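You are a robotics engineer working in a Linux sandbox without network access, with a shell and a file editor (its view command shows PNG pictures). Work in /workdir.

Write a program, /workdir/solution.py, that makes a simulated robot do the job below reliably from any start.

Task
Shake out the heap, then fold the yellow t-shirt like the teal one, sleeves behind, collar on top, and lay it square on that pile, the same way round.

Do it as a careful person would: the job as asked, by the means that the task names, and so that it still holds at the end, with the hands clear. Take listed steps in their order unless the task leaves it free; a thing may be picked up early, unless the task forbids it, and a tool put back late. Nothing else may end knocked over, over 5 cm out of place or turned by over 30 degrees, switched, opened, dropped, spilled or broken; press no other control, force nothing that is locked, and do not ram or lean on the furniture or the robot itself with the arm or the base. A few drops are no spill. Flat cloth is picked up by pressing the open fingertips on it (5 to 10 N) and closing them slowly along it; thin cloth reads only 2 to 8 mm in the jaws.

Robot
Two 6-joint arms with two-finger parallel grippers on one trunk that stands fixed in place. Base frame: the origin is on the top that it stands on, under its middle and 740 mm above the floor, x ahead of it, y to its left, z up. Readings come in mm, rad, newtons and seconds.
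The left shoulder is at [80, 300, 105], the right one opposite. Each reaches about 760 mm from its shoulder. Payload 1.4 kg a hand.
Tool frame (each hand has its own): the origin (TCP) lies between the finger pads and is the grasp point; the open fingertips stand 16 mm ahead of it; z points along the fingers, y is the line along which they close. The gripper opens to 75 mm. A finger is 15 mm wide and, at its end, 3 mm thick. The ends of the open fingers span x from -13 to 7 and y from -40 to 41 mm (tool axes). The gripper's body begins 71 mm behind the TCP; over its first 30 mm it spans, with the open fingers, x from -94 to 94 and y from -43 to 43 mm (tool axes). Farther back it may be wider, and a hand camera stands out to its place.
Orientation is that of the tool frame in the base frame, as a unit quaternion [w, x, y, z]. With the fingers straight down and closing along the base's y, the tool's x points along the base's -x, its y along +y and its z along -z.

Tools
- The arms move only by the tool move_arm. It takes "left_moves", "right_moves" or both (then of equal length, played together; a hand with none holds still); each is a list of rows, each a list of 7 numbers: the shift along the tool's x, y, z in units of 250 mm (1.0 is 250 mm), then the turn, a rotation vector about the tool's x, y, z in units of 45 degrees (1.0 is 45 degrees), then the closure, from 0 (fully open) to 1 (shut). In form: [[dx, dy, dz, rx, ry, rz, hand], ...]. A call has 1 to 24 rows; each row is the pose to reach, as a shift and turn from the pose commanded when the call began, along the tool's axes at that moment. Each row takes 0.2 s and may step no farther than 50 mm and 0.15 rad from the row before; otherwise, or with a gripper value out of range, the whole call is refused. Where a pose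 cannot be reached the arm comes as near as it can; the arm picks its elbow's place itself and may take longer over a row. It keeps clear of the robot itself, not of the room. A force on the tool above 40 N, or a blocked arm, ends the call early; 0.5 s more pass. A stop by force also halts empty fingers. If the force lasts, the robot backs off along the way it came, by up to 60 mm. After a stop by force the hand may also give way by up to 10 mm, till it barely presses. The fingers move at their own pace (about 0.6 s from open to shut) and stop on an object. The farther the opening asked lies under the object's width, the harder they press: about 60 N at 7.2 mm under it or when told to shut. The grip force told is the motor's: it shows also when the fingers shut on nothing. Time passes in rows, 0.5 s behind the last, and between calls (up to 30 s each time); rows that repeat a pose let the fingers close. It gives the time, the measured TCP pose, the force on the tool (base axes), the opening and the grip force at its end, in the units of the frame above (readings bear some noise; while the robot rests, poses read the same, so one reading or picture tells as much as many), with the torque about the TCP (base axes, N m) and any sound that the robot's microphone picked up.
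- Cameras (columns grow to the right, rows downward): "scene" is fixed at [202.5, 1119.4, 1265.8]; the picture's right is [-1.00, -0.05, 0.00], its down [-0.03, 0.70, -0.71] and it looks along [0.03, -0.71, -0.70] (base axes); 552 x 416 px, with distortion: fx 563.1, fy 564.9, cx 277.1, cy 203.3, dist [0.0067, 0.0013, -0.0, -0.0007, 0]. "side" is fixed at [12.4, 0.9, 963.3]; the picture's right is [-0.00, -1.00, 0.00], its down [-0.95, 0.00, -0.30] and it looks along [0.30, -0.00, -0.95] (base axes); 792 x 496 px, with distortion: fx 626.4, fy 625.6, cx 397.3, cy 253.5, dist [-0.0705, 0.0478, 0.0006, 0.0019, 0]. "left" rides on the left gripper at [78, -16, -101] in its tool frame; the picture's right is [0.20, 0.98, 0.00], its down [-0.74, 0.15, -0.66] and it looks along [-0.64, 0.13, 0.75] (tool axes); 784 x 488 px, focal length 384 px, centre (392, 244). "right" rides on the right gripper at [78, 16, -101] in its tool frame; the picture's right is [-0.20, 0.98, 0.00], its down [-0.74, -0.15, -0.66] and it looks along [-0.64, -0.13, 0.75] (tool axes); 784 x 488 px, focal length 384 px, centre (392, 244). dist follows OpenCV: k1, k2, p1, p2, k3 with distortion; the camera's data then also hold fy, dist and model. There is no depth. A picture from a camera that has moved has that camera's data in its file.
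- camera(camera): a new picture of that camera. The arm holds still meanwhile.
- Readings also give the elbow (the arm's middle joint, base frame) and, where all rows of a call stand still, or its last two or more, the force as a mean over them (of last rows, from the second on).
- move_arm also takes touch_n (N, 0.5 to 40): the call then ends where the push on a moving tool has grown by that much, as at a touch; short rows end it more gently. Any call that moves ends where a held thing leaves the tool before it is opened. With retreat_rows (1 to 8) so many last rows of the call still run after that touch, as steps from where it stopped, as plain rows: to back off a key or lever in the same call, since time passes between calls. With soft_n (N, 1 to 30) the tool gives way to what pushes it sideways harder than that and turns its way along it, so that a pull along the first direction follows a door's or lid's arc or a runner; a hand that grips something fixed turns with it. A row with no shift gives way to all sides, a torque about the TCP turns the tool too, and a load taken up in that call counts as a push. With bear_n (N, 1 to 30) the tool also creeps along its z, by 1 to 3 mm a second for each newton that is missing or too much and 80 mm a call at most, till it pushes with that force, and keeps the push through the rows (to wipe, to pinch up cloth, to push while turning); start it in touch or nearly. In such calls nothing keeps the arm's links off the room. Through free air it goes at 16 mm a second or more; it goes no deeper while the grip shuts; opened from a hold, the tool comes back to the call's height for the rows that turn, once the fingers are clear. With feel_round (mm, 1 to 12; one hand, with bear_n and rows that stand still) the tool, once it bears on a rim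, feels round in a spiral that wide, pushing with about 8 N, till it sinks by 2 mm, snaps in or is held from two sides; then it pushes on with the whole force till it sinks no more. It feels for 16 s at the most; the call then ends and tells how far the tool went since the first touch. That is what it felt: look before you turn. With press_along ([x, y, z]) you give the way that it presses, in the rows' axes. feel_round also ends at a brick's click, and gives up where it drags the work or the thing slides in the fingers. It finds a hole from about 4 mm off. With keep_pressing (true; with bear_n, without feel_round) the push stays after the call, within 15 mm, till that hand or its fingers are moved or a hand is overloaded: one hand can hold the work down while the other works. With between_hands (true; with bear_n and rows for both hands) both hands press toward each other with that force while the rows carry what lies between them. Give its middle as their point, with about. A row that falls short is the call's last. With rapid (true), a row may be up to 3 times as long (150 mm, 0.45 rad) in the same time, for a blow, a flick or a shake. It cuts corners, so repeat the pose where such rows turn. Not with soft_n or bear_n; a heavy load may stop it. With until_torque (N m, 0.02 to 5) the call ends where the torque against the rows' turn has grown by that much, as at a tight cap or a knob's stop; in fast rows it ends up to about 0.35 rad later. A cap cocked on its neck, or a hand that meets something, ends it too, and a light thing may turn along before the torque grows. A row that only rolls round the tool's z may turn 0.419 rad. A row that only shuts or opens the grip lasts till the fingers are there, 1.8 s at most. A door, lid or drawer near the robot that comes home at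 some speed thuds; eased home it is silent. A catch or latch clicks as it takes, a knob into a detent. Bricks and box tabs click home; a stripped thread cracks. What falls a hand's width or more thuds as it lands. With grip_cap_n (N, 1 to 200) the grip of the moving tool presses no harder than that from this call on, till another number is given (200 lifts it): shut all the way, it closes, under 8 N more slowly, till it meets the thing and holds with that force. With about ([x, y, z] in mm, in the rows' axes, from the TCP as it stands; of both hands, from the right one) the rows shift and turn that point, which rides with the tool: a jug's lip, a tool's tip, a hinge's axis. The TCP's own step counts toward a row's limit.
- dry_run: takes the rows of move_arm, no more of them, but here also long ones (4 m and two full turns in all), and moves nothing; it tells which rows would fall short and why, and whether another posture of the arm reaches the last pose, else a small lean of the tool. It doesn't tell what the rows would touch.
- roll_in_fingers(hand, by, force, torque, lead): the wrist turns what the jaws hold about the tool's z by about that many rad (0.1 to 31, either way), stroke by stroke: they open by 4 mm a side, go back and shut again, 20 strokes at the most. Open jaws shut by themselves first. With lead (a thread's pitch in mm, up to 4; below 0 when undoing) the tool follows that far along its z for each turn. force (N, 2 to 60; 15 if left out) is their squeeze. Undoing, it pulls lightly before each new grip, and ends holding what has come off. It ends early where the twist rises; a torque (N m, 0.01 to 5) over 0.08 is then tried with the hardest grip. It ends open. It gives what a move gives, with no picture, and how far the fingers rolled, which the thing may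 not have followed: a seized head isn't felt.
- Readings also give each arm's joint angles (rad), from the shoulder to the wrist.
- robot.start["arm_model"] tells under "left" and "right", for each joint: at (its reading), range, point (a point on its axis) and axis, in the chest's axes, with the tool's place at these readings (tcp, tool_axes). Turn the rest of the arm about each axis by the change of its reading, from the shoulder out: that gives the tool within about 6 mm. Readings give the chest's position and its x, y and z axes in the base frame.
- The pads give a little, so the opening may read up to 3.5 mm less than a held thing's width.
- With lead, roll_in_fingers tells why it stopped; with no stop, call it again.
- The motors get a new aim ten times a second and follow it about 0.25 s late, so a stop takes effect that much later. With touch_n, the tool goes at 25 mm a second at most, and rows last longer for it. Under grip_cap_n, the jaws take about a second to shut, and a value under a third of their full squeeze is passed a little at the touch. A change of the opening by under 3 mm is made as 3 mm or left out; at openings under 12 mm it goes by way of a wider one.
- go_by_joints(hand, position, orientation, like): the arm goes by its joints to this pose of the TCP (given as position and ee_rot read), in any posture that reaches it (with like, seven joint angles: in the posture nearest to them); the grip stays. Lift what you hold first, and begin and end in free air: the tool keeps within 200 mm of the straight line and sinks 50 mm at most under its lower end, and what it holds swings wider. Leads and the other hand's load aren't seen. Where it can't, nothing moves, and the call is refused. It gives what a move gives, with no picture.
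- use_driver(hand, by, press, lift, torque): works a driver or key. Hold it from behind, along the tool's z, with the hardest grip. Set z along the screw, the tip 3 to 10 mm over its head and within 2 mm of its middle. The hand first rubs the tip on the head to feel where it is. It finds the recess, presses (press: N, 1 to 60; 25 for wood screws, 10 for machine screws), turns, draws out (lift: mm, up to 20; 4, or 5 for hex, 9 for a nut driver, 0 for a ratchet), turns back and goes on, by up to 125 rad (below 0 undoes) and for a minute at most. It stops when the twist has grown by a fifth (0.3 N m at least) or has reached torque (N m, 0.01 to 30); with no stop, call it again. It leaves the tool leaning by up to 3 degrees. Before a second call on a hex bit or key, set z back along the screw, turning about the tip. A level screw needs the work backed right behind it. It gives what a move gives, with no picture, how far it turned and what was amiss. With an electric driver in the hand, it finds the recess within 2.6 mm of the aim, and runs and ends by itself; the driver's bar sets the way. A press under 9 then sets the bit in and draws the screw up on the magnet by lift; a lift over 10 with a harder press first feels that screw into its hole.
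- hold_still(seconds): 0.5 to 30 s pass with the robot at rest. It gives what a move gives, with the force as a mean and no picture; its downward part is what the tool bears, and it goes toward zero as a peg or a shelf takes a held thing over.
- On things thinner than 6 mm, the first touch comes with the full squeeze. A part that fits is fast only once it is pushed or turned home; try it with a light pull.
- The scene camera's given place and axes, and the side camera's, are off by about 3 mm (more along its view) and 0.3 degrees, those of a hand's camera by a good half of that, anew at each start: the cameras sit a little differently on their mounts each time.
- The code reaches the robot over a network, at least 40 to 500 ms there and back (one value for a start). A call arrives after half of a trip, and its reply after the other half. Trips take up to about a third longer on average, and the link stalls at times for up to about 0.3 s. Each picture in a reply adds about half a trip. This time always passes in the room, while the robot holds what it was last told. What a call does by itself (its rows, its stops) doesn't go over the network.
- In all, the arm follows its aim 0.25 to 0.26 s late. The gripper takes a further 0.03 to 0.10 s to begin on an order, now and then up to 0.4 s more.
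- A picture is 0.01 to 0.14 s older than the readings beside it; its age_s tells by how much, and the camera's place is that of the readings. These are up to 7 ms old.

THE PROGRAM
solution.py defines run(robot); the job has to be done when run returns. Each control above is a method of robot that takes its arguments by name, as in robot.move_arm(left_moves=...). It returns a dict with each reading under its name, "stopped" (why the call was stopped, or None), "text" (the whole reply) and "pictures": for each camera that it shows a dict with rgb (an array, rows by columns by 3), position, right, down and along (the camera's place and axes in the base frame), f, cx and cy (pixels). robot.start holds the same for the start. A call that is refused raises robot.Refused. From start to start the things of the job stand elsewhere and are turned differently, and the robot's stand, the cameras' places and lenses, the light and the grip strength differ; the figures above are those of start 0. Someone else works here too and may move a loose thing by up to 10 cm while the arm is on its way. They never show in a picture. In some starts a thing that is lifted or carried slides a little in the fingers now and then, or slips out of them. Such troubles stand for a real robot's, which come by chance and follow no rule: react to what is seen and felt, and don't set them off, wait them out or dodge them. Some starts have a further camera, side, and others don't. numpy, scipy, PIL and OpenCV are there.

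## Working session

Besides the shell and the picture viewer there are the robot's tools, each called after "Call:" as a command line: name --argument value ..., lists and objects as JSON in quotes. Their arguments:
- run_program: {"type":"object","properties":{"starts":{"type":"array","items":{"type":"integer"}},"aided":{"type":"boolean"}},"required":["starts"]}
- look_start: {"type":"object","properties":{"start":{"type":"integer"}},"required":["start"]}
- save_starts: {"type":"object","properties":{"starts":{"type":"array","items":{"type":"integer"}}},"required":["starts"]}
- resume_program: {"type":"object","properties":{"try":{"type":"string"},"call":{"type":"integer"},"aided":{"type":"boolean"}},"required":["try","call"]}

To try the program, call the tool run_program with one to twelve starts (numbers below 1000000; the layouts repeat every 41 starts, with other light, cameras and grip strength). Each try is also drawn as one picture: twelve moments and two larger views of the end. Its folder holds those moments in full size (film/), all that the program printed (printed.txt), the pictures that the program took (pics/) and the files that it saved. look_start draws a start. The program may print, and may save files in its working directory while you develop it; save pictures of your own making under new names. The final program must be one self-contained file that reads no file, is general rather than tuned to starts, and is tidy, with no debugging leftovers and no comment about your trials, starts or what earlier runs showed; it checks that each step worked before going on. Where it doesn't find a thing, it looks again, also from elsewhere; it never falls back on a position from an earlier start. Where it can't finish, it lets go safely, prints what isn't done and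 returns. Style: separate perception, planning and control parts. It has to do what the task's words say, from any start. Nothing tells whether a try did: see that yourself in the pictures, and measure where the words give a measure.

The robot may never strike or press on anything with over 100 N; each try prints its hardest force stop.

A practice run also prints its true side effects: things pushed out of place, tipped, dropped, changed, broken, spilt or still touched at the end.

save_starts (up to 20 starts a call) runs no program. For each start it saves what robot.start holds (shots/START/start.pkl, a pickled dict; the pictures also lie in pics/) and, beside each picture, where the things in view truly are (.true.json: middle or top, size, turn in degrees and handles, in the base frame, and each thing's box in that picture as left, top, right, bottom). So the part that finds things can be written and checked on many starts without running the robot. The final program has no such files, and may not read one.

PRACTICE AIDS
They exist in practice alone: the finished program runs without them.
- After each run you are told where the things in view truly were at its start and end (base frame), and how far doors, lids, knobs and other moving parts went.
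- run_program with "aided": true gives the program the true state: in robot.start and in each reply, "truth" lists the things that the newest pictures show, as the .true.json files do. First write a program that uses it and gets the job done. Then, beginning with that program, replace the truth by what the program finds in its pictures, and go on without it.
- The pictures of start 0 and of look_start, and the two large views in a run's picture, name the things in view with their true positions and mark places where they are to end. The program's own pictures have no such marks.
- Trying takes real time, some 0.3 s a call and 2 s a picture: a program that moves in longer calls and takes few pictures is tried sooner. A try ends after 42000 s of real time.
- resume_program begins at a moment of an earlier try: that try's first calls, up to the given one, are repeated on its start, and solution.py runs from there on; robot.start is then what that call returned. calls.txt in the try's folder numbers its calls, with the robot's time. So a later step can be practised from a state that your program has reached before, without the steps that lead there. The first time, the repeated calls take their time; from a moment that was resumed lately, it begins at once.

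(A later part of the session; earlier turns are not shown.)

```bash
cd /workdir; cat src/20_arms.py src/30_plans.py
```

```text
# ----------------------------------------------------------------------------------------------
# Planning: the arms' kinematics
# ----------------------------------------------------------------------------------------------

OPEN, SHUT = 0.0, 1.0
FULL_GAP = 75.0
TIP_AHEAD = 16.0


def grip_for(gap):
    return float(np.clip(1 - gap / FULL_GAP, OPEN, SHUT))


def tool_axes(yaw, lean=0.0, toward=None):
    """Fingers down and closing across `yaw`; then their tips lean toward a heading (`yaw` if none)."""
    hinge = -left_of(direction(yaw if toward is None else toward))
    return turned(Rotation.from_euler("ZY", [yaw, np.pi]).as_matrix(), lean * at_height(hinge, 0.0))


def fingertip_drop(axes, gap):
    """How far the lowest corner of the fingertips lies under the TCP."""
    return float(np.abs(axes[2, :2]) @ [8.0, gap / 2] - TIP_AHEAD * axes[2, 2])


def yaw_of(axes):
    """The yaw that the tool has once it is stood upright."""
    hinge = np.cross(axes[:, 2], [0.0, 0.0, -1.0])
    upright = turned(axes, unit(hinge) * np.arctan2(np.linalg.norm(hinge), -axes[2, 2]))
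    return heading(-upright[:, 0])


def turn_between(a, b):
    """The rotation vector that takes the axes a to the axes b, in the base frame."""
    return Rotation.from_matrix(b @ a.T).as_rotvec()


def turned(axes, rotvec):
    return Rotation.from_rotvec(rotvec).as_matrix() @ axes


@dataclass
class Pose:
    position: np.ndarray
    axes: np.ndarray
    grip: float = OPEN

    def moved(self, shift):
        return replace(self, position=self.position + np.asarray(shift, float))


@dataclass
class Grasp:
    """A pose on the surface under the cloth, the way into the cloth, the yaw, and the yaw that would suit best."""

    pose: Pose
    inward: np.ndarray
    yaw: float = 0.0
    ideal_yaw: float = 0.0


@dataclass
class Waypoint:
    """Poses for one hand or both, and how to get there: in rows of `step` mm, or in so many rows."""

    poses: dict
    step: float = 48.0
    rows: int = 0
    swing: bool = False
    rapid: bool = False


class Arm:
    """The kinematics of one arm, from the model that the robot gives."""

    JOINTS = [0, 1, 3, 4, 5, 6]
    LIMIT_MARGIN = np.array([0.1, 0.1, 0.1, 0.05, 0.3, 0.06])
    STRAIGHTEST_ELBOW = 0.62
    WIDEST_ROLL = deg(112)

    def __init__(self, model, chest):
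        self.rest = np.array(model["at"])[self.JOINTS]
        limits = np.array(model["range"])[self.JOINTS]
        self.low, self.high = limits[:, 0] + self.LIMIT_MARGIN, limits[:, 1] - self.LIMIT_MARGIN
        self.low[2] = self.STRAIGHTEST_ELBOW
        self.points = np.array(model["point"])[self.JOINTS] + chest
        self.axes = np.array([unit(a) for a in np.array(model["axis"])[self.JOINTS]])
        self.cross = [np.cross(np.eye(3), a) for a in self.axes]
        self.tcp = np.array(model["tcp"]) + chest
        self.tool = Rotation.from_matrix(np.array(model["tool_axes"]).T).as_matrix()
        self.foot = self.points[0, :2]

    def forward(self, joints):
        """The TCP, the tool's axes, and a point and the axis of each joint."""
        rot, shift, points, axes = np.eye(3), np.zeros(3), [], []
        for point, axis, k, angle in zip(self.points, self.axes, self.cross, joints - self.rest):
            points.append(rot @ point + shift)
            axes.append(rot @ axis)
            step = np.eye(3) + np.sin(angle) * k + (1 - np.cos(angle)) * k @ k
            shift = shift + rot @ (point - step @ point)
            rot = rot @ step
        return rot @ self.tcp + shift, rot @ self.tool, np.array(points), np.array(axes)

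    def nearest(self, pose, seed=None):
        """The reachable pose nearest to this one; the position counts before the turn.

        Gives its joints, the pose, and by how much (mm, rad) it falls short.
        """
        joints, weight = np.clip(self._seed(pose) if seed is None else seed, self.low, self.high), 20.0
        for _ in range(40):
            tcp, tool, points, axes = self.forward(joints)
            error = np.r_[pose.position - tcp, weight * turn_between(tool, pose.axes)]
            jacobian = np.r_[np.cross(axes, tcp - points).T, weight * axes.T]
            free = np.ones(6, bool)
            while True:
                j = jacobian * free
                step = np.linalg.solve(j.T @ j + 40 * np.eye(6), j.T @ error)
                blocked = free & (((joints <= self.low) & (step < 0)) | ((joints >= self.high) & (step > 0)))
                if not blocked.any():
                    break
                free &= ~blocked
            size = np.abs(step).max()
            if size < 1e-3:
                break
            joints = np.clip(joints + step * min(1.0, 0.3 / size), self.low, self.high)
        short = np.linalg.norm(error[:3]), np.linalg.norm(error[3:]) / weight
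        if short[0] > 1.0 or short[1] > 0.005:
            pose = Pose(tcp if short[0] > 1.0 else pose.position, tool, pose.grip)
        return joints, pose, short

    def _seed(self, pose):
        """A posture with the arm swung toward the pose and the hand rolled toward it."""
        seed = self.rest.copy()
        bearing = self.bearing(pose.position)
        seed[0] += self.axes[0, 2] * bearing
        seed[5] += self.axes[5, 2] * wrap(yaw_of(pose.axes) - bearing)
        return seed

    def bearing(self, point):
        return heading(np.asarray(point[:2]) - self.foot)

    def distance(self, point):
        return float(np.linalg.norm(np.asarray(point[:2]) - self.foot))

    def reaches(self, pose):
        shift, turn = self.nearest(pose)[2]
        return shift < 1.5 and turn < 0.02

    def stance(self, position, yaw, grip=SHUT, least_lean=0.0):
        """The most upright pose there: the tool leans outward when far or high, inward near the arm's foot."""
        bearing = self.bearing(position)
        yaw = bearing + np.clip(yaw - bearing, -self.WIDEST_ROLL, self.WIDEST_ROLL)
        least = least_lean - 28.0 * np.clip((175.0 - self.distance(position)) / 70.0, 0.0, 1.0)
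        for lean in np.arange(least, 101.0, 5.0):
            pose = Pose(np.array(position, float), tool_axes(yaw, deg(lean), bearing), grip)
            if self.reaches(pose):
                break
        return pose

    def grasp(self, point, inward, later=(), tilt=0.0, floor=0.0):
        """The best way to pinch at a point with jaws that close along `inward`, or None.

        The hand tilts by up to `tilt`, so that the outer finger is the lower one and gets under the cloth's edge.
        `later` holds the (place, turn) pairs that the hand has to get to afterwards.
        """
        bearing, line, options = self.bearing(point), heading(left_of(inward)), []
        for ideal in (bearing + wrap(line - bearing), bearing + wrap(line + np.pi - bearing)):
            twist = max([0.0] + [abs(ideal + turn - self.bearing(place)) - self.WIDEST_ROLL for place, turn in later])
            for skew, lean, slope in product(deg(np.arange(-60, 61, 7.5)), deg([0, 10, 20, 28, 35]),
                                             np.arange(tilt, -0.01, -deg(6))):
                roll = ideal + skew - bearing
                camera_on_foot = self.distance(point) < 175 and abs(roll) < deg(45)
                if abs(roll) <= self.WIDEST_ROLL and not camera_on_foot:
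                    cost = abs(skew) + 0.5 * lean + 0.1 * abs(roll) + 0.7 * twist + 1.5 * (tilt - slope)
                    options.append((cost, ideal + skew, lean * np.sign(np.cos(roll)), slope, ideal))
        for _, yaw, lean, slope, ideal in sorted(options)[:400]:
            hinge = direction(yaw) * np.sign(left_of(direction(yaw)) @ inward)
            pose = Pose(at_height(point, floor), turned(tool_axes(yaw, lean), slope * at_height(hinge, 0.0)))
            if all(self.reaches(pose.moved([0, 0, z])) for z in (40, 10)):
                return Grasp(pose, inward, yaw, ideal)
        return None


# ----------------------------------------------------------------------------------------------
# Planning: what the hands do with the cloth
# ----------------------------------------------------------------------------------------------

@dataclass
class Plan:
    """Pinch with jaws that open by `bite`, follow the path, and draw off by the shifts in `away`.

    While the jaws close, the hands move into the cloth by `draw`; half the bite keeps the inner finger still.
    """

    name: str
    grasps: dict
    path: list
    away: dict
    bite: float = 44.0
    draw: float = 0.0
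    least_gap: float = 1.0
    hover: float = 120.0
    approach: list = field(default_factory=list)
    retreat: list = field(default_factory=list)


def arc(start, end, part, end_height, rise):
    """A point on the bow along which an edge is folded over."""
    angle, way = np.pi * part, np.subtract(end, start)
    height = 26.0 + part * (end_height - 26.0) + rise * np.linalg.norm(way) / 2 * np.sin(angle)
    return at_height(start + way * (1 - np.cos(angle)) / 2, height)


class Spreading:
    """Plans that take the shirt from any state toward lying flat, face down, its collar away from the robot."""

    HEM_PLACE = np.array([135.0, 0.0])

    def __init__(self, arms):
        self.arms = arms

    def drag(self, cloth, corner):
        """Lift the shirt by one corner so that it drops open, and draw it out toward the left."""
        inward = cloth.inward(corner)
        point = corner + 15.0 * inward
        hand = "right" if point[1] < 40 else "left"
        start, end = {"right": ((450.0, -340.0), (320.0, 120.0)), "left": ((330.0, -250.0), (320.0, 120.0))}[hand]
        arm, turn = self.arms[hand], wrap(-2 * heading(left_of(inward))) / 2
        grasp = arm.grasp(point, inward, [(end, turn)])
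        if grasp is None:
            return None

        def at(place, height, part):
            place = at_height(place, height)
            return Waypoint({hand: arm.stance(place, grasp.yaw + part * (grasp.ideal_yaw + turn - grasp.yaw))})

        along = np.subtract(end, start)
        path = [at((point + start) / 2, 250, 0), at(start, 490, 0.2), at(start + 0.12 * along, 380, 0.3),
                at(start + 0.7 * along, 90, 0.8), at(end, 28, 1)]
        return Plan("drag", {hand: grasp}, path, {hand: 28.0 * unit(along)}, bite=38.0)

    def by_ends(self, cloth, ends):
        """Shake the shirt by two ends, such as the sleeves."""
        left, right = sorted(ends, key=lambda point: -point[1])
        width = min(np.linalg.norm(left - right) - 38.0, 435.0)
        inward = {"left": cloth.inward(left), "right": cloth.inward(right)}
        return self._hang("ends", {"left": left, "right": right}, inward, width, 350.0, (192.0, -38.0), shake=True)

    def by_hem(self, cloth, placing):
        """Hang the shirt by the corners of its hem."""
        corners, inward = {}, {}
        for hand, side in zip(HANDS, sorted((1, -1), key=lambda side: -side * placing.across[1])):
            inward[hand] = unit(placing.up - side * placing.across)
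            corners[hand] = cloth.outermost(placing.at(Cut.HEM_CORNER, side), -inward[hand], 30.0)
        return self._hang("hem", corners, inward, 296.0, Cut.LENGTH, self.HEM_PLACE + [24.0, 0.0], shake=False)

    def _hang(self, name, corners, inward, width, length, end, shake):
        """Lift the shirt taut between the hands, take it out over the table's edge and draw it back to `end`."""
        points = {hand: corners[hand] + 14.0 * inward[hand] for hand in HANDS}
        between = points["left"] - points["right"]
        if unit(between)[1] < 0.4:
            return None
        turns_over = (inward["left"] + inward["right"]) @ left_of(between) > 0
        grasps, yaws = {}, {}
        for hand, side in SIDE.items():
            slant = wrap(2 * (heading(inward[hand]) + np.pi / 2 - heading(between))) / 2
            line, y = heading(between) + slant, end[1] + side * width / 2
            turns = np.pi / 2 - line + np.array([0.0, -slant if turns_over else slant])
            later = [((450.0, y), turns[0]), ((end[0], y), turns[1])]
            grasps[hand] = self.arms[hand].grasp(points[hand], inward[hand], later)
            if grasps[hand] is None:
                return None
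            yaws[hand] = grasps[hand].ideal_yaw + turns

        def at(x, z, part=0.0, apart=width, level=False, **pace):
            poses = {}
            for hand, side in SIDE.items():
                arm, place = self.arms[hand], np.array([x, end[1] + side * apart / 2, z])
                poses[hand] = arm.stance(place, np.dot((1 - part, part), yaws[hand]), least_lean=88.0 * level)
            return Waypoint(poses, **pace)

        top, first_x = length + 35.0, np.clip((points["left"][0] + points["right"][0]) / 2 - 80.0, 300.0, 400.0)
        path = [at(first_x, 260, apart=min(width, np.linalg.norm(between)) - 10), at(420, top, level=True)]
        if shake:
            path += [at(420 + x, top + z, level=True, rows=1, rapid=True)
                     for x, z in ((50, -60), (-50, 20), (50, -60), (-50, 20), (0, 0))]
        beyond = TABLE_END + 45.0
        path += [at(beyond, top - 30), at(beyond, 170), at(480, 80, 0.3), at(300, 45, 0.7), at(end[0], 26, 1)]
        away = {hand: (0.0, side * 24.0) if shake else (-20.0, side * 16.0) for hand, side in SIDE.items()}
        return Plan(name, grasps, path, away, bite=42.0)


class Folding:
    """Plans that fold the flat shirt, which lies face down with its collar away, and put it on the pile."""

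    FOLD_LINE = 91.0
    SLACK, HEM_LAG, TILT, HALF_YAW = 34.0, 45.0, 12.0, 125.0
    HEM_SHORT = 26.0
    CARRY_BITE, CARRY_INSET, CARRY_TILT = 70.0, 33.0, 9.0

    def __init__(self, arms):
        self.arms = arms

    def side(self, cloth, placing, hand, lines=(FOLD_LINE, FOLD_LINE)):
        """Fold one side in by its sleeve; `lines` tells how far out the fold is to lie at the hem and the shoulder."""
        arm, side, bite = self.arms[hand], SIDE[hand], 38.0
        outward, slant = side * placing.across, -side * deg(35)
        inward = direction(heading(placing.up) + slant - side * np.pi / 2)
        start = self._sleeve_edge(cloth, placing, side) + (bite - 4.0) * inward
        top = placing.at((350.0, 0.0)) + lines[1] * outward
        along = unit(top - placing.at((0.0, 0.0)) - (lines[0] - self.HEM_LAG) * outward)
        across = side * left_of(along)
        goal = start - (2 * (start - top) @ across - self.SLACK) * across
        grasp = arm.grasp(start - bite / 2 * inward, inward, [(goal, -2 * slant)], deg(self.TILT))
        if grasp is None:
            return None
        path = [Waypoint({hand: arm.stance(arc(start, goal, part, 32.0, 0.8),
                                           grasp.yaw + part * (grasp.ideal_yaw - 2 * slant - grasp.yaw))})
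                for part in np.linspace(0.1, 1.0, 10)]
        return Plan("side", {hand: grasp}, path, {hand: -28.0 * across}, bite, bite / 2, hover=80.0)

    @staticmethod
    def _sleeve_edge(cloth, placing, side):
        """A point of the top edge, as far out as the sleeve lies spread."""
        shoulder, cuff = placing.at(Cut.SHOULDER, side), placing.at(Cut.CUFF_TOP, side)
        along = unit(cuff - shoulder)
        inward = side * left_of(along)
        reach = next((d for d in (75.0, 60.0, 45.0, 30.0) if cloth.covers(shoulder + (d + 8) * along + 14 * inward)[0]), 0)
        return cloth.edge(shoulder + reach * along, inward)

    def _side_by_side(self, hand, position, up, yaw=deg(105), grip=SHUT):
        """A pose for hands that work close together: the wrists lean apart, and back as far as the reach asks."""
        axes = tool_axes(heading(up) - SIDE[hand] * yaw, deg(28), heading(up) - SIDE[hand] * np.pi / 2)
        for lean in np.arange(0.0, 60.0, 5.0):
            pose = Pose(position, turned(axes, -deg(lean) * at_height(left_of(up), 0.0)), grip)
            if self.arms[hand].reaches(pose):
                break
        return pose

    def half(self, cloth, strip):
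        """Fold the hem up to the shoulders, holding it taut by both corners."""
        bite, yaw, starts, ends, grasps = 42.0, deg(self.HALF_YAW), {}, {}, {}
        for hand, side in SIDE.items():
            inward = direction(heading(strip.up) + side * (np.pi / 2 - yaw))
            hem = cloth.edge(strip.at(-strip.length / 2, side * (strip.width / 2 - 25.0)), strip.up)
            rim = cloth.edge(hem + 22.0 * strip.up + side * 25.0 * strip.across, -side * strip.across)
            corner = rim - 22.0 * strip.up - 3.0 * side * strip.across
            grasps[hand] = Grasp(self._side_by_side(hand, at_height(corner + 16.0 * inward, 0.0), strip.up, yaw), inward)
            starts[hand] = corner + 22.0 * inward
        span = (starts["left"] - starts["right"]) @ strip.across + 14.0
        for hand, side in SIDE.items():
            ends[hand] = strip.at(strip.length / 2 - self.HEM_SHORT - 30.0, side * span / 2)

        def at(hand, part):
            place = arc(starts[hand], ends[hand], part, 42.0, 0.62)
            place[:2] += strip.across * ((ends[hand] - place[:2]) @ strip.across) * min(4 * part, 1.0)
            return self._side_by_side(hand, place, strip.up, yaw + part * (np.pi - 2 * yaw))

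        path = [Waypoint({h: at(h, part) for h in HANDS}) for part in np.linspace(0.0, 1.0, 15)[1:]]
        above = [Waypoint({h: self._side_by_side(h, at_height(strip.at(x, SIDE[h] * 120.0), 130.0), strip.up, turn, 0.5)
                           for h in HANDS}, swing=True)
                 for x, turn in ((-strip.length / 2 + 60.0, yaw), (strip.length / 2 - 80.0, np.pi - yaw))]
        away = {h: 28.0 * strip.up + side * 10.0 * strip.across for h, side in SIDE.items()}
        return Plan("half", grasps, path, away, bite, 6.0, hover=80.0, approach=above[:1], retreat=above[1:])

    def slide(self, packet, pile):
        """Waypoints that press on the folded shirt and slide it to where the left hand can take its collar end."""
        def at(box, across, height, **pace):
            return Waypoint({h: self._side_by_side(h, at_height(box.at(50.0 - box.length / 2, side * across), height),
                                                   box.up) for h, side in SIDE.items()}, **pace)

        goal = replace(packet, middle=np.array([272.0, 35.0]), up=direction(deg(-10)))
        return [at(packet, 100, 120, swing=True), at(packet, 64, 50), at(packet, 64, 18, rows=2),
                at(goal, 64, 18, step=25.0), at(goal, 64, 60), at(goal, 100, 120)]

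    def _hanging_length(self, packet):
        return packet.length - self.CARRY_INSET - self.CARRY_BITE / 2

    def lift(self, packet, floor=0.0):
        """Take the folded shirt by its collar end and lift it till it hangs clear of the pile's height.

        The hand tilts so that the outer finger gets under all layers.
        """
        arm, length = self.arms["left"], self._hanging_length(packet)
        point = packet.at(packet.length / 2 - self.CARRY_INSET)
        yaw = heading(packet.up) + np.pi / 2
        yaw = min(yaw, arm.bearing(point) + arm.WIDEST_ROLL)
        pose = Pose(at_height(point, floor), tool_axes(yaw, deg(self.CARRY_TILT), yaw + np.pi / 2))
        foot, tip = packet.at(-packet.length / 2), floor + TIP_AHEAD + 10.0
        places = [at_height(foot + (length + 10.0) * np.cos(angle) * packet.up, tip + length * np.sin(angle))
                  for angle in deg([20, 45, 70])] + [at_height(foot + 60.0 * packet.up, self._clear_height(packet))]
        path = [Waypoint({"left": arm.stance(place, yaw)}, step=30.0) for place in places]
        grasp = Grasp(pose, -packet.up, yaw, heading(packet.up) + np.pi / 2)
        return Plan("lift", {"left": grasp}, path, {"left": (0.0, 0.0)}, self.CARRY_BITE, hover=90.0)

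    def _clear_height(self, packet):
        return PILE_HEIGHT + self._hanging_length(packet) + TIP_AHEAD + 60.0

    def lay(self, lift, packet, pile):
        """Waypoints that set the hanging fold on the pile's closed end and lay the shirt down, collar on top."""
        arm, length = self.arms["left"], self._hanging_length(packet)
        yaw = lift.grasps["left"].yaw + wrap(heading(-pile.up) - heading(packet.up))
        foot, tip = pile.at(-packet.length / 2), PILE_HEIGHT + TIP_AHEAD

        def at(along, height, **pace):
            return Waypoint({"left": arm.stance(at_height(foot + along * pile.up, height), yaw)}, **pace)

        clear = self._clear_height(packet)
        return [at(0, clear, step=32.0, swing=True), at(0, clear, rows=3), at(4, tip + length + 12, step=16.0),
                at(0.25 * length, tip + 0.95 * length, step=18.0), at(0.72 * length, tip + 0.55 * length, step=22.0),
                at(length + 6.0, tip + 22, step=16.0)]
```

```bash
cd /workdir; cat src/40_control.py src/50_job.py
```

```text
# ----------------------------------------------------------------------------------------------
# Control: moves
# ----------------------------------------------------------------------------------------------

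class Line:
    """A move of the TCP, straight or swinging round the arm's foot; the tool turns as the joints would take it."""

    def __init__(self, arm, start, goal, swing=False):
        self.arm, self.start, self.swing = arm, start, swing
        self.first, reached, _ = arm.nearest(start)
        self.last, self.goal, _ = arm.nearest(goal)
        self.offset = turn_between(reached.axes, start.axes)
        self.length = np.linalg.norm(self.goal.position - start.position)
        self.turn = np.linalg.norm(turn_between(start.axes, self.goal.axes))

    def at(self, part):
        if part >= 1:
            return self.goal
        ends, weights = (self.start.position, self.goal.position), (1 - part, part)
        position = np.dot(weights, ends)
        if self.swing:
            distance = np.dot(weights, [self.arm.distance(end) for end in ends])
            position[:2] = self.arm.foot + distance * direction(np.dot(weights, [self.arm.bearing(end) for end in ends]))
        joints = np.dot(weights, (self.first, self.last))
        wanted = Pose(position, self.arm.forward(joints)[1], np.dot(weights, (self.start.grip, self.goal.grip)))
        pose = self.arm.nearest(wanted, joints)[1]
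        return replace(pose, axes=turned(pose.axes, (1 - part) * self.offset))


class Body:
    """Both arms: keeps the commanded poses and turns paths in the base frame into rows."""

    ROWS_A_CALL = 24

    def __init__(self, robot):
        self.robot = robot
        self.reading = robot.start
        chest = np.array(robot.start["chest position"])
        self.arms = {hand: Arm(robot.start["arm_model"][hand], chest) for hand in HANDS}
        self.pose, self.exact = {}, {}
        for hand in HANDS:
            self._take_measured_pose(hand)

    def gap(self, hand):
        return self.reading[hand + "_finger_gap"]

    def position(self, hand):
        return np.array(self.reading[hand + "_position"], float)

    def squeezes(self, hand):
        return self.reading[hand + "_finger_force"] > 8

    def holds(self, hand):
        return self.pose[hand].grip == SHUT and self.gap(hand) > 0.6

    def picture(self, camera):
        return self.robot.camera(camera=camera)["pictures"][camera]

    def _take_measured_pose(self, hand):
        w, x, y, z = self.reading[hand + "_ee_rot"]
        grip = SHUT if self.squeezes(hand) else grip_for(self.gap(hand))
        self.pose[hand] = Pose(self.position(hand), Rotation.from_quat([x, y, z, w]).as_matrix(), grip)
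        self.exact[hand] = False

    def jump(self, hand, pose):
        """Go through free air by the joints; this also makes the commanded pose known exactly."""
        joints, pose, _ = self.arms[hand].nearest(pose)
        x, y, z, w = Rotation.from_matrix(pose.axes).as_quat()
        self.reading = self.robot.go_by_joints(
            hand=hand, position=pose.position.tolist(), orientation=[w, x, y, z],
            like=np.insert(joints, 2, 0.0).tolist())
        if self.reading["stopped"]:
            self._take_measured_pose(hand)
        else:
            self.pose[hand], self.exact[hand] = replace(pose, grip=self.pose[hand].grip), True

    def move(self, waypoints):
        """Go through the waypoints. Returns False if the move ended early."""
        for rapid, group in groupby(waypoints, key=lambda waypoint: waypoint.rapid):
            rows = self._rows(list(group), rapid)
            while rows:
                count = self._rows_in_call(rows)
                if not self._play(rows[:count], rapid):
                    return False
                rows = rows[count:]
        return True

    def _rows(self, waypoints, rapid):
        hands = [hand for hand in HANDS if any(hand in waypoint.poses for waypoint in waypoints)]
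        longest, widest = (148.0, 0.42) if rapid else (49.0, 0.14)
        rows, now = [], dict(self.pose)
        for waypoint in waypoints:
            lines = {h: Line(self.arms[h], now[h], waypoint.poses.get(h, now[h]), waypoint.swing) for h in hands}
            length = max(line.length for line in lines.values())
            count = int(np.ceil(max(waypoint.rows or length / waypoint.step, length / longest,
                                    max(line.turn for line in lines.values()) / widest, 1)))
            while True:
                part = [{h: line.at((k + 1) / count) for h, line in lines.items()} for k in range(count)]
                excess = max(max(np.linalg.norm(turn_between(a[h].axes, b[h].axes)) / widest,
                                 np.linalg.norm(a[h].position - b[h].position) / longest)
                             for a, b in zip([now] + part, part) for h in hands)
                if excess <= 1:
                    break
                if count > 100:
                    raise GiveUp("an arm finds no smooth way to its next place")
                count = max(count + 1, int(count * min(excess, 2.0)))
            rows += part
            now.update(part[-1])
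        return rows

    def _rows_in_call(self, rows):
        """A call takes a limited number of rows, and well under half a turn in all."""
        for count, row in enumerate(rows[:self.ROWS_A_CALL]):
            if any(np.linalg.norm(turn_between(self.pose[h].axes, pose.axes)) > 2.0 for h, pose in row.items()):
                return count
        return self.ROWS_A_CALL

    def _moves(self, rows):
        moves = {}
        for hand in rows[0]:
            start = self.pose[hand]
            moves[hand + "_moves"] = [
                np.r_[start.axes.T @ (row[hand].position - start.position) / 250.0,
                      start.axes.T @ turn_between(start.axes, row[hand].axes) / (np.pi / 4),
                      np.clip(row[hand].grip, OPEN, SHUT)].tolist() for row in rows]
        return moves

    def _play(self, rows, rapid):
        self.reading = self.robot.move_arm(**self._moves(rows), **({"rapid": True} if rapid else {}))
        astray = any(np.linalg.norm(self.position(h) - pose.position) > 40 for h, pose in rows[-1].items())
        if self.reading["stopped"] or "out of reach" in self.reading["text"] or astray:
            for hand in rows[0]:
                self._take_measured_pose(hand)
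            return False
        self.pose.update(rows[-1])
        return True


# ----------------------------------------------------------------------------------------------
# Control: handling cloth
# ----------------------------------------------------------------------------------------------

class Hands:
    """Carries out plans: goes there, pinches, follows the path and lets go."""

    def __init__(self, body):
        self.body = body

    def _resting(self, hand):
        pose = Pose(np.array([190.0, SIDE[hand] * 540.0, 230.0]), tool_axes(SIDE[hand] * deg(62), deg(30)))
        return replace(pose, grip=self.body.pose[hand].grip)

    def park(self):
        """Take both arms out of the view onto the middle of the table."""
        poses = {hand: self._resting(hand) for hand in HANDS}
        self.body.move([Waypoint(poses, swing=True)])
        for hand in HANDS:
            if not self.body.exact[hand]:
                self.body.jump(hand, poses[hand])

    def uncover_pile(self):
        """Swing the left arm over the middle of the table, out of the view onto the pile."""
        pose = Pose(np.array([215.0, -110.0, 200.0]), tool_axes(deg(-69), deg(35)), self.body.pose["left"].grip)
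        self.body.move([Waypoint({"left": pose, "right": self._resting("right")}, swing=True)])

    def hover(self, plan):
        """Bring the open hands above their grasps."""
        grip = grip_for(plan.bite)
        way = [replace(w, poses={h: replace(pose, grip=grip) for h, pose in w.poses.items()}) for w in plan.approach]
        above = {h: replace(grasp.pose.moved([0, 0, plan.hover]), grip=grip) for h, grasp in plan.grasps.items()}
        return self.body.move(way + [Waypoint(above, swing=not way)])

    def pinch(self, plan):
        """Pinch the cloth; a hand that gets too little of it tries again, harder and farther in."""
        empty = list(plan.grasps)
        for attempt in range(3):
            if not self.body.move(self._pinch_way(plan, empty, attempt)):
                return False
            empty = [hand for hand in plan.grasps if self.body.gap(hand) < plan.least_gap]
            if not empty:
                return True
        return False

    def _pinch_way(self, plan, hands, attempt):
        """Press the open fingertips on the cloth, close them slowly and lift a little."""
        def at(height, closed, drawn, rows=1):
            gap, poses = plan.bite * (1 - closed), {}
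            for hand in hands:
                pose, inward = plan.grasps[hand].pose, plan.grasps[hand].inward
                depth = 3.0 + 0.028 * self.body.arms[hand].distance(pose.position) + 4.0 * attempt
                shift = at_height((7.0 * attempt + drawn * plan.draw) * inward, fingertip_drop(pose.axes, gap) - depth)
                poses[hand] = replace(pose.moved(shift + [0, 0, height]), grip=grip_for(gap))
            return Waypoint(poses, rows=rows)

        return [at(34, 0, 0, 3), at(0, 0, 0, 2), at(-2, 0, 0.15), at(0, 0.3, 0.45),
                at(-2, 0.6, 0.8), at(0, 1, 1), at(0, 1, 1), at(3, 1, 1), at(7, 1, 1), at(25, 1, 1)]

    def follow(self, plan, path):
        """Go along a path; if the cloth is lost on the way, take what is still held back to where it lay."""
        if self.body.move(path) and all(self.body.holds(hand) for hand in plan.grasps):
            return True
        if any(self.body.holds(hand) for hand in plan.grasps):
            self.body.move([Waypoint({h: replace(grasp.pose.moved([0, 0, 45]), grip=SHUT)
                                      for h, grasp in plan.grasps.items()}, swing=True)])
        return False

    def let_go(self, away):
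        """Open a little and draw the fingers off the cloth, each hand by its shift; then open and rise."""
        def at(part, height, rows, extra=0.0):
            return Waypoint({h: replace(start[h].moved(at_height(part * np.asarray(shift), height)),
                                        grip=grip_for(gaps[h] + extra)) for h, shift in away.items()}, rows=rows)

        start, gaps = dict(self.body.pose), {h: self.body.gap(h) + 13.0 for h in away}
        if not self.body.move([at(0.1, 0, 1), at(0.2, 0, 1), at(1, 4, 3), at(1, 30, 1, 8), at(1, 75, 1, 16)]):
            self.rise(away)

    def rise(self, hands):
        """Open and go straight up."""
        for height in (4.0, 70.0):
            self.body.move([Waypoint({h: replace(self.body.pose[h].moved([0, 0, height]), grip=grip_for(45.0))
                                      for h in hands}, rows=3)])


# ----------------------------------------------------------------------------------------------
# The job
# ----------------------------------------------------------------------------------------------

class Job:
    """Looks, chooses the next plan, has it carried out and checks what came of it."""

    ATTEMPTS, SPREADING_STEPS = 3, 14

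    def __init__(self, robot):
        self.body = Body(robot)
        self.hands = Hands(self.body)
        self.spreading, self.folding = Spreading(self.body.arms), Folding(self.body.arms)
        self.camera = "side" if "side" in robot.start["pictures"] else "scene"
        self.left_to_do = "the yellow t-shirt is not shaken out"

    def do(self):
        for _ in range(self.ATTEMPTS):
            packet = self.fold(*self.spread())
            if packet is not None and self.stack(packet):
                return
        raise GiveUp("the attempts are used up")

    def look(self, height=4.0):
        self.hands.park()
        cloth = Cloth([self.body.picture(self.camera)], is_yellow, height)
        if not cloth.found:
            raise GiveUp("the yellow t-shirt is nowhere in view")
        return cloth

    def look_at_pile(self, colour, height):
        self.hands.uncover_pile()
        return Cloth([self.body.picture(self.camera)], colour, height)

    def take(self, plan, cloth):
        """Pinch as planned, unless the cloth has been moved meanwhile."""
        if not self.hands.hover(plan) or cloth.has_moved(self.body.picture(self.camera)):
            return False
        if self.hands.pinch(plan):
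            return True
        self.hands.rise(plan.grasps)
        return False

    def perform(self, plan, cloth):
        if plan is None:
            return False
        done = self.take(plan, cloth)
        if done:
            done = self.hands.follow(plan, plan.path)
            self.hands.let_go(plan.away)
        self.body.move(plan.retreat)
        return done

    def spread(self):
        """Shake the shirt out till it lies ready for folding; gives the cloth and where its pattern lies."""
        history = []
        for _ in range(self.SPREADING_STEPS):
            cloth = self.look()
            placing = cloth.matcher.fit(Cut.BODY)
            if self.lies_ready(cloth, placing):
                return cloth, placing
            plan = next((plan for plan in self.spreading_plans(cloth, placing, history) if plan is not None), None)
            if plan is None:
                raise GiveUp("the shirt lies out of reach")
            self.perform(plan, cloth)
            history.append(plan.name)
        raise GiveUp("the shirt doesn't come to lie flat")

    @staticmethod
    def lies_ready(cloth, placing):
        offset = placing.origin - Spreading.HEM_PLACE
        return (placing.score > 0.8 and not cloth.shows_print() and abs(heading(placing.up)) < deg(10)
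                and -20 < offset[0] < 25 and abs(offset[1]) < 28)

    def spreading_plans(self, cloth, body, history):
        """The plans that may bring the shirt on, the most promising first."""
        hem, top = cloth.matcher.fit(Cut.HEM), cloth.matcher.fit(Cut.TOP)
        known = body if body.score > 0.8 else top if top.score > 0.72 else None
        sleeves = []
        if known is not None:
            for side in (-1, 1) if cloth.shows_print() else (1, -1):
                outward = unit(known.at(Cut.CUFF_TOP, side) - known.at((380.0, 0.0)))
                sleeves.append(cloth.outermost(known.at((320.0, 235.0), side), outward))
            if sleeves[0][1] < sleeves[1][1] - 100:
                yield self.spreading.drag(cloth, sleeves[0])
        if hem.score > 0.85 and cloth.shows_hem(hem) and history[-3:].count("hem") < 3:
            yield self.spreading.by_hem(cloth, hem)
        if history[-3:].count("ends") < 3:
            ends = sleeves or cloth.ends()
            if np.linalg.norm(ends[0] - ends[1]) > 370:
                yield self.spreading.by_ends(cloth, ends)
        corners = cloth.corners()
        for corner in np.roll(corners, -(history[-1:] == ["drag"]), axis=0):
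            yield self.spreading.drag(cloth, corner)

    def fold(self, cloth, placing):
        """Fold both sides in and the hem up; gives the folded shirt's box, or None if it isn't neat."""
        self.left_to_do = "the yellow t-shirt is not folded"
        for hand, side in SIDE.items():
            if not self.perform(self.folding.side(cloth, placing, hand), cloth):
                return None
            cloth = self.look()
            placing = cloth.matcher.refine(placing, Cut.BODY.where(lambda u, v: (v < 70) & (side * v < 70)))
        if not self.perform(self.folding.half(cloth, cloth.box(placing.up)), cloth):
            return None
        packet = self.look(12.0).box(placing.up)
        self.body.move(self.folding.slide(packet, None))
        return packet

    def stack(self, packet):
        self.left_to_do = "the yellow t-shirt is folded but not on the pile"
        cloth = self.look(12.0)
        packet = cloth.box(packet.up)
        pile = self.look_at_pile(is_teal, PILE_HEIGHT - 6.0).folded_box()
        if pile is None:
            raise GiveUp("the pile is nowhere in view")
        plan = self.folding.lift(packet)
        if not self.take(plan, cloth):
            return False
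        done = self.hands.follow(plan, plan.path) and self.hands.follow(plan, self.folding.lay(plan, packet, pile))
        self.hands.let_go({"left": 28.0 * pile.up})
        laid = self.look_at_pile(is_yellow, PILE_HEIGHT + 12.0).box(pile.up)
        return done and np.abs(laid.offsets(pile)).max() < 22


def run(robot):
    job = Job(robot)
    try:
        job.do()
        print("The yellow t-shirt lies folded on the pile.")
    except (GiveUp, robot.Refused) as reason:
        print(f"Not done: {job.left_to_do} ({reason}).")
```

```bash
cd /workdir; cat dev/hook.py; echo ------; cat dev/e14.py dev/v1.py dev/mk.sh dev/fake.py dev/view.py tmp/zz.py tmp/z.py tmp/lg.sh; echo -----; cat dev/drylib.py; ls runs; ls runs/026_start25 runs/026_start25/film runs/026_start25/pics
```

```text
import os, time, json, pickle, sys, traceback
_LOG=open('log.txt','a')
def log(*a):
    print(*[np.round(x,1).tolist() if isinstance(x,np.ndarray) else (round(x,2) if isinstance(x,float) else x) for x in a],file=_LOG,flush=True)
START=int(''.join(c for c in os.getcwd().split('start')[-1].split('_')[0] if c.isdigit()) or 0)
class Spy:
    def __init__(s,r):
        s._r=r; s.start=r.start; s.Refused=r.Refused; s.n=0; s.truth=None; s.t0=time.time(); s._truth(r.start)
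    def _truth(s,out):
        for t in out.get('truth') or []:
            if 'yellow' in t['name']: s.truth=t
    def __getattr__(s,name):
        f=getattr(s._r,name)
        def g(**kw):
            t=time.time()
            try: out=f(**kw)
            except Exception as e:
                log('REFUSED',name,str(e)[:300]); raise
            s.n+=1; s._truth(out)
            if name=='camera':
                T=s.truth or {}
                log(f"#{s.n} t={out.get('time')} cam {kw['camera']} open={T.get('lies_open')} top={T.get('top_z')} own={T.get('own_corners')} neck={T.get('neck')}".replace('.0,',',').replace('.0]',']'))
            elif name!='dry_run':
                hs=[h for h in HANDS if h+'_moves' in kw or kw.get('hand')==h]
                log(f"#{s.n} t={out['time']} real {time.time()-t:.0f} {name} n={len(kw.get(hs[0]+'_moves',[])) if hs else 0}",*[f"| {h[0]} {np.round(out[h+'_position']).astype(int).tolist()} gap {out[h+'_finger_gap']}/{out[h+'_finger_force']:.0f} F {np.round(out[h+'_ft_force']).astype(int).tolist()}" for h in hs],out['stopped'] or '',*[l for l in out['text'].split('\n') if (':' not in l[:60] and not l.startswith('stopped') or 'sound' in l or 'short' in l) and 'joints allow' not in l])
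            return out
        return g
def keep(name,rgb): cv2.imwrite(name+'.png',np.ascontiguousarray(rgb[...,::-1]))
D=np.radians
def _wrap(cls,name,after):
    f=getattr(cls,name)
    def g(self,*a,**k):
        out=f(self,*a,**k); after(self,out,*a); return out
    setattr(cls,name,g)
def _box(b): return None if b is None else f"mid {np.round(b.middle).tolist()} up {np.degrees(heading(b.up)):.0f} L {b.length:.0f} W {b.width:.0f} over {b.overhang:.0f}"
_names={id(Cut.BODY):'BODY',id(Cut.HEM):'HEM',id(Cut.TOP):'TOP',id(Cut.FOLDED):'FOLDED'}
_wrap(Matcher,'fit',lambda s,p,part,*a: log('fit',_names.get(id(part)),p.score,p.origin,round(np.degrees(heading(p.up)))))
_wrap(Cloth,'box',lambda s,b,*a: log('box',_box(b)))
_wrap(Cloth,'folded_box',lambda s,b,*a: log('pile',_box(b)))
_wrap(Cloth,'has_moved',lambda s,m,*a: m and log('MOVED'))
_wrap(Hands,'hover',lambda s,ok,p: log('PLAN',p.name,ok,{h:(np.round(g.pose.position[:2]).tolist(),round(np.degrees(yaw_of(g.pose.axes))),round(np.degrees(np.arccos(min(1,-g.pose.axes[2,2]))))) for h,g in p.grasps.items()}))
_wrap(Hands,'pinch',lambda s,ok,p,*a: log('pinch',ok,[s.body.gap(h) for h in p.grasps]))
_wrap(Hands,'follow',lambda s,ok,p,*a: log('follow',ok,[s.body.gap(h) for h in p.grasps]))
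_look=Job.look
def _logged_look(self,*a):
    c=_look(self,*a); log('LOOK'); return c
Job.look=_logged_look
_run=run
def run(robot):
    try: _run(Spy(robot))
    except Exception: log(traceback.format_exc()); raise
_init=Job.__init__
def _init2(self,robot):
    _init(self,robot)
    if robot.start['time']: self.camera='side'
Job.__init__=_init2
def _profile(c,p):
    U=(c.points-p.origin)@p.up; V=(c.points-p.origin)@p.across
    log('profile',p.origin,round(np.degrees(heading(p.up))),[(int(V[abs(U-u)<8].max()),int(V[abs(U-u)<8].min())) for u in (30,130,230,310,380) if (abs(U-u)<8).any()])
_refine=Matcher.refine
def _r(self,placing,part,stiffness=None):
    if stiffness is not None: return _refine(self,placing,part,stiffness)
    p=_refine(self,placing,part); _profile(self.rim,p); return p
Matcher.refine=_r
_follow=Hands.follow
def _f(self,plan,path):
    ok=_follow(self,plan,path)
    if plan.name=='lift' and path is plan.path:
        self.body.picture('scene')
        T=self.body.robot.truth
        if T and (T['neck'][2]<100 or min(T['own_corners'][0][2],T['own_corners'][1][2])<60):
            log('DROPPED'); self.body.move(plan.path[::-1][1:]); return False
    return ok
Hands.follow=_f
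------
Job.ATTEMPTS=1; Job.SPREADING_STEPS=1
Job.lies_ready=staticmethod(lambda c,p: True)
Job.ATTEMPTS=1; Job.SPREADING_STEPS=9
_S=[1,8,24,26,13,15,23,36,2,17,35,25]
_i=_S.index(START) if START in _S else 0
Folding.SLACK=[{"near":14.,"far":28.},{"near":26.,"far":42.}][_i%2]
Folding.CARRY_INSET,Folding.CARRY_TILT=[(37.,0.),(26.,8.),(26.,16.)][_i%3]
log('VARIANT',Folding.SLACK,Folding.CARRY_INSET,Folding.CARRY_TILT)
_follow=Hands.follow
def _f(self,plan,path):
    ok=_follow(self,plan,path)
    if plan.name=='lift' and path is plan.path:
        self.body.picture('scene')
        T=self.body.robot.truth
        if T and T['neck'][2]<100:
            log('COLLAR DROPPED'); self.body.move(plan.path[::-1][1:]); return False
    return ok
Hands.follow=_f
#!/bin/bash
cd /workdir; cat src/*.py dev/hook.py "$@" > solution.py; python3 -m py_compile solution.py; date
"""a kinematic stand-in for the robot, to catch plain errors before a run"""
import sys,os,pickle,json,glob,copy,numpy as np
from scipy.spatial.transform import Rotation as Rot
class Fake:
    class Refused(Exception): pass
    def __init__(s,n,run=None,k=None):
        s.start=pickle.load(open(f'/workdir/shots/{n}/start.pkl','rb'))
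        s.start['truth']=json.load(open(f'/workdir/shots/{n}/pics/000_side.true.json'))['things']
        s.st=copy.deepcopy(s.start); s.pics=dict(s.start['pictures'])
        if run:
            sys.path.insert(0,'/workdir/dev'); from show import looks,loadpic
            f,T=[x for x in looks(glob.glob(f'/workdir/runs/{run}_start{n}*')[0]) if x[1]['n']==int(k)][0]; s.pics['side']=loadpic(f)
            for t in s.start['truth']+s.st['truth']:
                if 'yellow' in t['name']: t.update(own_corners=T['own'],neck=T['neck'])
    def out(s): return dict(s.st,text='',stopped=None)
    def camera(s,camera): return dict(s.out(),pictures={camera:s.pics[camera]})
    def dry_run(s,**kw): return dict(text='all rows are reached',stopped=None)
    def hold_still(s,seconds): s.st['time']+=seconds; return s.out()
    def go_by_joints(s,hand,position,orientation,like=None):
        s.st[hand+'_position']=list(position); s.st[hand+'_ee_rot']=list(orientation); s.st['time']+=2; return s.out()
    def move_arm(s,rapid=False,**kw):
        for h in ('left','right'):
            if h+'_moves' not in kw: continue
            m=np.array(kw[h+'_moves']); assert len(m)<=24
            q=s.st[h+'_ee_rot']; R=Rot.from_quat([*q[1:],q[0]]); k=3 if rapid else 1
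            mm=np.r_[np.zeros((1,7)),m]
            assert np.linalg.norm(np.diff(mm[:,:3],axis=0),axis=1).max()*250<=50*k
            rr=Rot.from_rotvec(mm[:,3:6]*np.pi/4); assert (rr[:-1].inv()*rr[1:]).magnitude().max()<=0.15*k
            if np.linalg.norm(np.diff(mm[:,3:6],axis=0),axis=1).max()*np.pi/4>0.15*k: print('rotvec step',np.linalg.norm(np.diff(mm[:,3:6],axis=0),axis=1).max()*np.pi/4)
            s.st[h+'_position']=(np.array(s.st[h+'_position'])+R.apply(m[-1,:3]*250)).tolist()
            q=(R*rr[-1]).as_quat(); s.st[h+'_ee_rot']=[q[3],*q[:3]]; s.st[h+'_finger_gap']=round(max(75*(1-m[-1,6]),4),1); s.st[h+'_finger_force']=50.*(m[-1,6]>.95)
        s.st['time']=round(s.st['time']+0.7+0.2*len(m),1)
        return s.out()
if __name__=='__main__':
    n=int(sys.argv[1]); d=f'/workdir/tmp/fake_start{n}'; os.makedirs(d,exist_ok=True); os.chdir(d)
    if os.path.exists('log.txt'): os.remove('log.txt')
    sys.path.insert(0,'/workdir'); import solution
    if os.environ.get('NOPRINT'): solution.Cloth.shows_print=lambda s: False
    if os.environ.get('STEPS'): solution.Job.SPREADING_STEPS=int(os.environ['STEPS'])
    if os.environ.get('EXEC'): exec(os.environ['EXEC'],solution.__dict__)
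    solution.run(Fake(n,*sys.argv[2:])); print(open('log.txt').read() if os.path.exists('log.txt') else '')
"""python3 dev/view.py RUNGLOB COLS [slice] [res] [kind]: the parked looks of tries, labelled with the plan before each"""
import sys,re,os; sys.path.insert(0,'/workdir/dev')
from util import *
def shots(run):
    fs=[f for f in sorted(glob.glob(f'{run}/pics/*_side.png')) if not os.path.basename(f).startswith('000')]
    L=open(f'{run}/log.txt').read().split('\n'); out=[]; plan='start'
    for i,l in enumerate(L):
        if l.startswith('PLAN'): plan=l.split()[1]
        if l.startswith(('pinch False','follow False','MOVED')) or (l.startswith('PLAN') and l.split()[2]=='False'): plan+='!'+l[0]
        m=re.match(r'#(\d+) .*cam side open=(\S+) top=(\S+) own=(.*) neck=(.*)',l)
        if m: out.append(dict(n=int(m[1]),own=eval(m[4]),neck=eval(m[5]),plan=plan,kind=L[i+1].split(' ')[0] if L[i+1][:4] in('LOOK','PILE') else 'hover'))
    for f,o in zip(fs[len(fs)-len(out):],out): o['f']=f; o['run']=run.split('start')[-1]
    return out
def draw(o,res,xr=(70,590),yr=(-400,290),z=5):
    im=ortho(loadpic(o['f']),z=z,xr=xr,yr=yr,res=res).copy()
    if o['own']:
        for p,c in zip(o['own']+[o['neck']],[(255,0,0)]*2+[(0,0,255)]*2+[(0,160,0)]): cv2.circle(im,(int((yr[1]-p[1])/res),int((xr[1]-p[0])/res)),3,c,1,cv2.LINE_AA)
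    cv2.putText(im,f"{o['run']} #{o['n']} {o['plan']}",(2,11),0,0.42,(0,0,0),1,cv2.LINE_AA); return im
def runs(pat): return [r for p in pat.split(',') for r in sorted(glob.glob(f'/workdir/runs/{p}')) if os.path.exists(r+'/log.txt')]
if __name__=='__main__':
    n=int(sys.argv[2]); sl=eval('slice('+sys.argv[3]+')'); res=float(sys.argv[4]); ims=[]
    for run in runs(sys.argv[1]):
        S=[o for o in shots(run) if o['kind']=='LOOK']
        if len(sys.argv)>5:
            k=[i for i,o in enumerate(S) if o['plan'].startswith('side')]
            row=[draw(o,res,yr=(-250,250)) for o in (S[k[0]-1:] if k else [])[sl]]
        else: row=[draw(o,res) for o in S[sl]]
        ims+=row
        if len(sys.argv)<=6:
            while row and len(ims)%n: ims.append(np.zeros_like(row[0]))
    save('/workdir/tmp/a.png',tile(ims,n))
import sys; sys.path.insert(0,'/workdir/dev')
from view import *
# python3 tmp/zz.py RUNGLOB cols res x0,x1,y0,y1 [slice] [z]
cols,res=int(sys.argv[2]),float(sys.argv[3]); x0,x1,y0,y1=eval(sys.argv[4]); ims=[]; sl=eval('slice('+(sys.argv[5] if len(sys.argv)>5 else '0,99')+')')
for r in runs(sys.argv[1]):
  for o in [o for o in shots(r) if o['kind']=='LOOK'][sl]:
    im=draw(o,res,xr=(x0,x1),yr=(y0,y1),z=float(sys.argv[6]) if len(sys.argv)>6 else 10).astype(np.float32)
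    g=cv2.GaussianBlur(im,(0,0),12/res); ims.append(np.clip(im+0.8*(im-g),0,255).astype(np.uint8))
save('/workdir/tmp/a.png',tile(ims,cols))
import sys; sys.path.insert(0,'/workdir/dev')
from view import *
# python3 tmp/z.py RUN cols res x0,x1,y0,y1 start:n ...
run,cols,res=sys.argv[1],int(sys.argv[2]),float(sys.argv[3]); x0,x1,y0,y1=eval(sys.argv[4]); ims=[]
for a in sys.argv[5:]:
    s,n=a.split(':'); o=[o for o in shots(runs(f'{run}_start{s}')[0]) if o['n']==int(n)][0]
    im=draw(o,res,xr=(x0,x1),yr=(y0,y1),z=10).astype(np.float32)
    g=cv2.GaussianBlur(im,(0,0),12); ims.append(np.clip(im+1.0*(im-g),0,255).astype(np.uint8))
save('/workdir/tmp/a.png',tile(ims,cols))
#!/bin/bash
# the log of a try without the plain transit moves
grep -vE "go_by|^LOOK|real [0-9] move_arm.*\] $" $1/log.txt | sed -e 's/ real [0-9]* move_arm n=[0-9]*//' -e 's/ t=None//' | uniq -f1 | cut -c1-${2:-190}
-----
import re
def fake_cloth(poly):
    c=Cloth.__new__(Cloth); m=np.zeros(Map.SHAPE,np.uint8); cv2.fillPoly(m,[np.round(Map.cells(poly))[:,::-1].astype(np.int32)],1)
    c.mask=m>0; c.seen=np.ones(Map.SHAPE,bool); c.points=Map.points(np.argwhere(c.mask)); return c
def dry(b,way):
    rows=[]; now=dict(b.pose)
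    hs=[h for h in HANDS if any(h in w.poses for w in way)]
    for w in way:
        now={h:b.arms[h].nearest(w.poses.get(h,now[h]))[1] for h in hs}; rows.append(now)
    t=b.robot._r.dry_run(**b._moves(rows[:24]))['text']
    m=re.search(r'(left|right) hand would fall short: row ([\d, ]+) \(row \d+: (.*?); short by ([\d.]+)',t)
    bad=[h[0]+str(i+1) for i,w in enumerate(way) for h,p in w.poses.items() if b.arms[h].nearest(p)[2][0]>2 or b.arms[h].nearest(p)[2][1]>0.06]
    return (f"{m[1][0]}{m[2].replace(' ','')}{'A' if 'other' in m[3] else 'B' if 'body' in m[3] else 'R'}{float(m[4]):.0f}" if m else 'ok')+('*'+bad[0] if bad else '')
def whole(H,plan):
    p=H._pinch_way(plan,list(plan.grasps),0)
    above=Waypoint({h:g.pose.moved([0,0,plan.hover]) for h,g in plan.grasps.items()})
    last=plan.path[-1].poses
    rel=[Waypoint({h:last[h].moved(at_height(np.asarray(plan.away[h]),z)) for h in last}) for z in (4,75)]
    return [above,p[2],p[5],p[-1]]+plan.path[1::2]+rel+plan.retreat
def exact(b,way):
    b.move(way)
    for h in HANDS: b.jump(h,b.pose[h])
def rot(a): return np.array([direction(D(a)),left_of(direction(D(a)))]).T
002_start1
005_start0
006_start0
006_start14
006_start17
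006_start18
006_start19
006_start2
006_start20
006_start5
007_start1
007_start13
007_start15
007_start23
007_start24
007_start26
007_start36
007_start8
008_start1
008_start13
008_start15
008_start17
008_start2
008_start23
008_start24
008_start26
008_start3
008_start35
008_start36
008_start8
009_start1
009_start13
009_start15
009_start17
009_start2
009_start23
009_start24
009_start26
009_start3
009_start35
009_start36
009_start8
010_start0
010_start1
010_start2
010_start3
010_start4
010_start5
011_start0
012_start8
013_start26
014_start8
015_start0
016_start8
017_start8
018_start8
019_start8
020_start1
020_start13
020_start15
020_start17
020_start2
020_start23
020_start24
020_start25
020_start26
020_start35
020_start36
020_start8
021_start8
022_start8
023_start1
023_start13
023_start15
023_start17
023_start2
023_start23
023_start24
023_start25
023_start26
023_start35
023_start36
023_start8
024_start25
025_start25
026_start25
runs/026_start25:
calls.txt
film
film.png
log.txt
pics
printed.txt
solution.py

runs/026_start25/film:
00_103s.png
01_112s.png
02_119s.png
03_125s.png
04_132s.png
05_142s.png
06_162s.png
07_172s.png
08_182s.png
09_197s.png
10_200s.png
11_210s.png

runs/026_start25/pics:
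062_side.json
062_side.png
065_side.json
065_side.png
072_side.json
072_side.png
074_side.json
074_side.png
081_side.json
081_side.png
084_side.json
084_side.png
093_side.json
093_side.png
099_side.json
099_side.png
103_side.json
103_side.png
106_side.json
106_side.png
110_scene.json
110_scene.png
115_side.json
115_side.png
```

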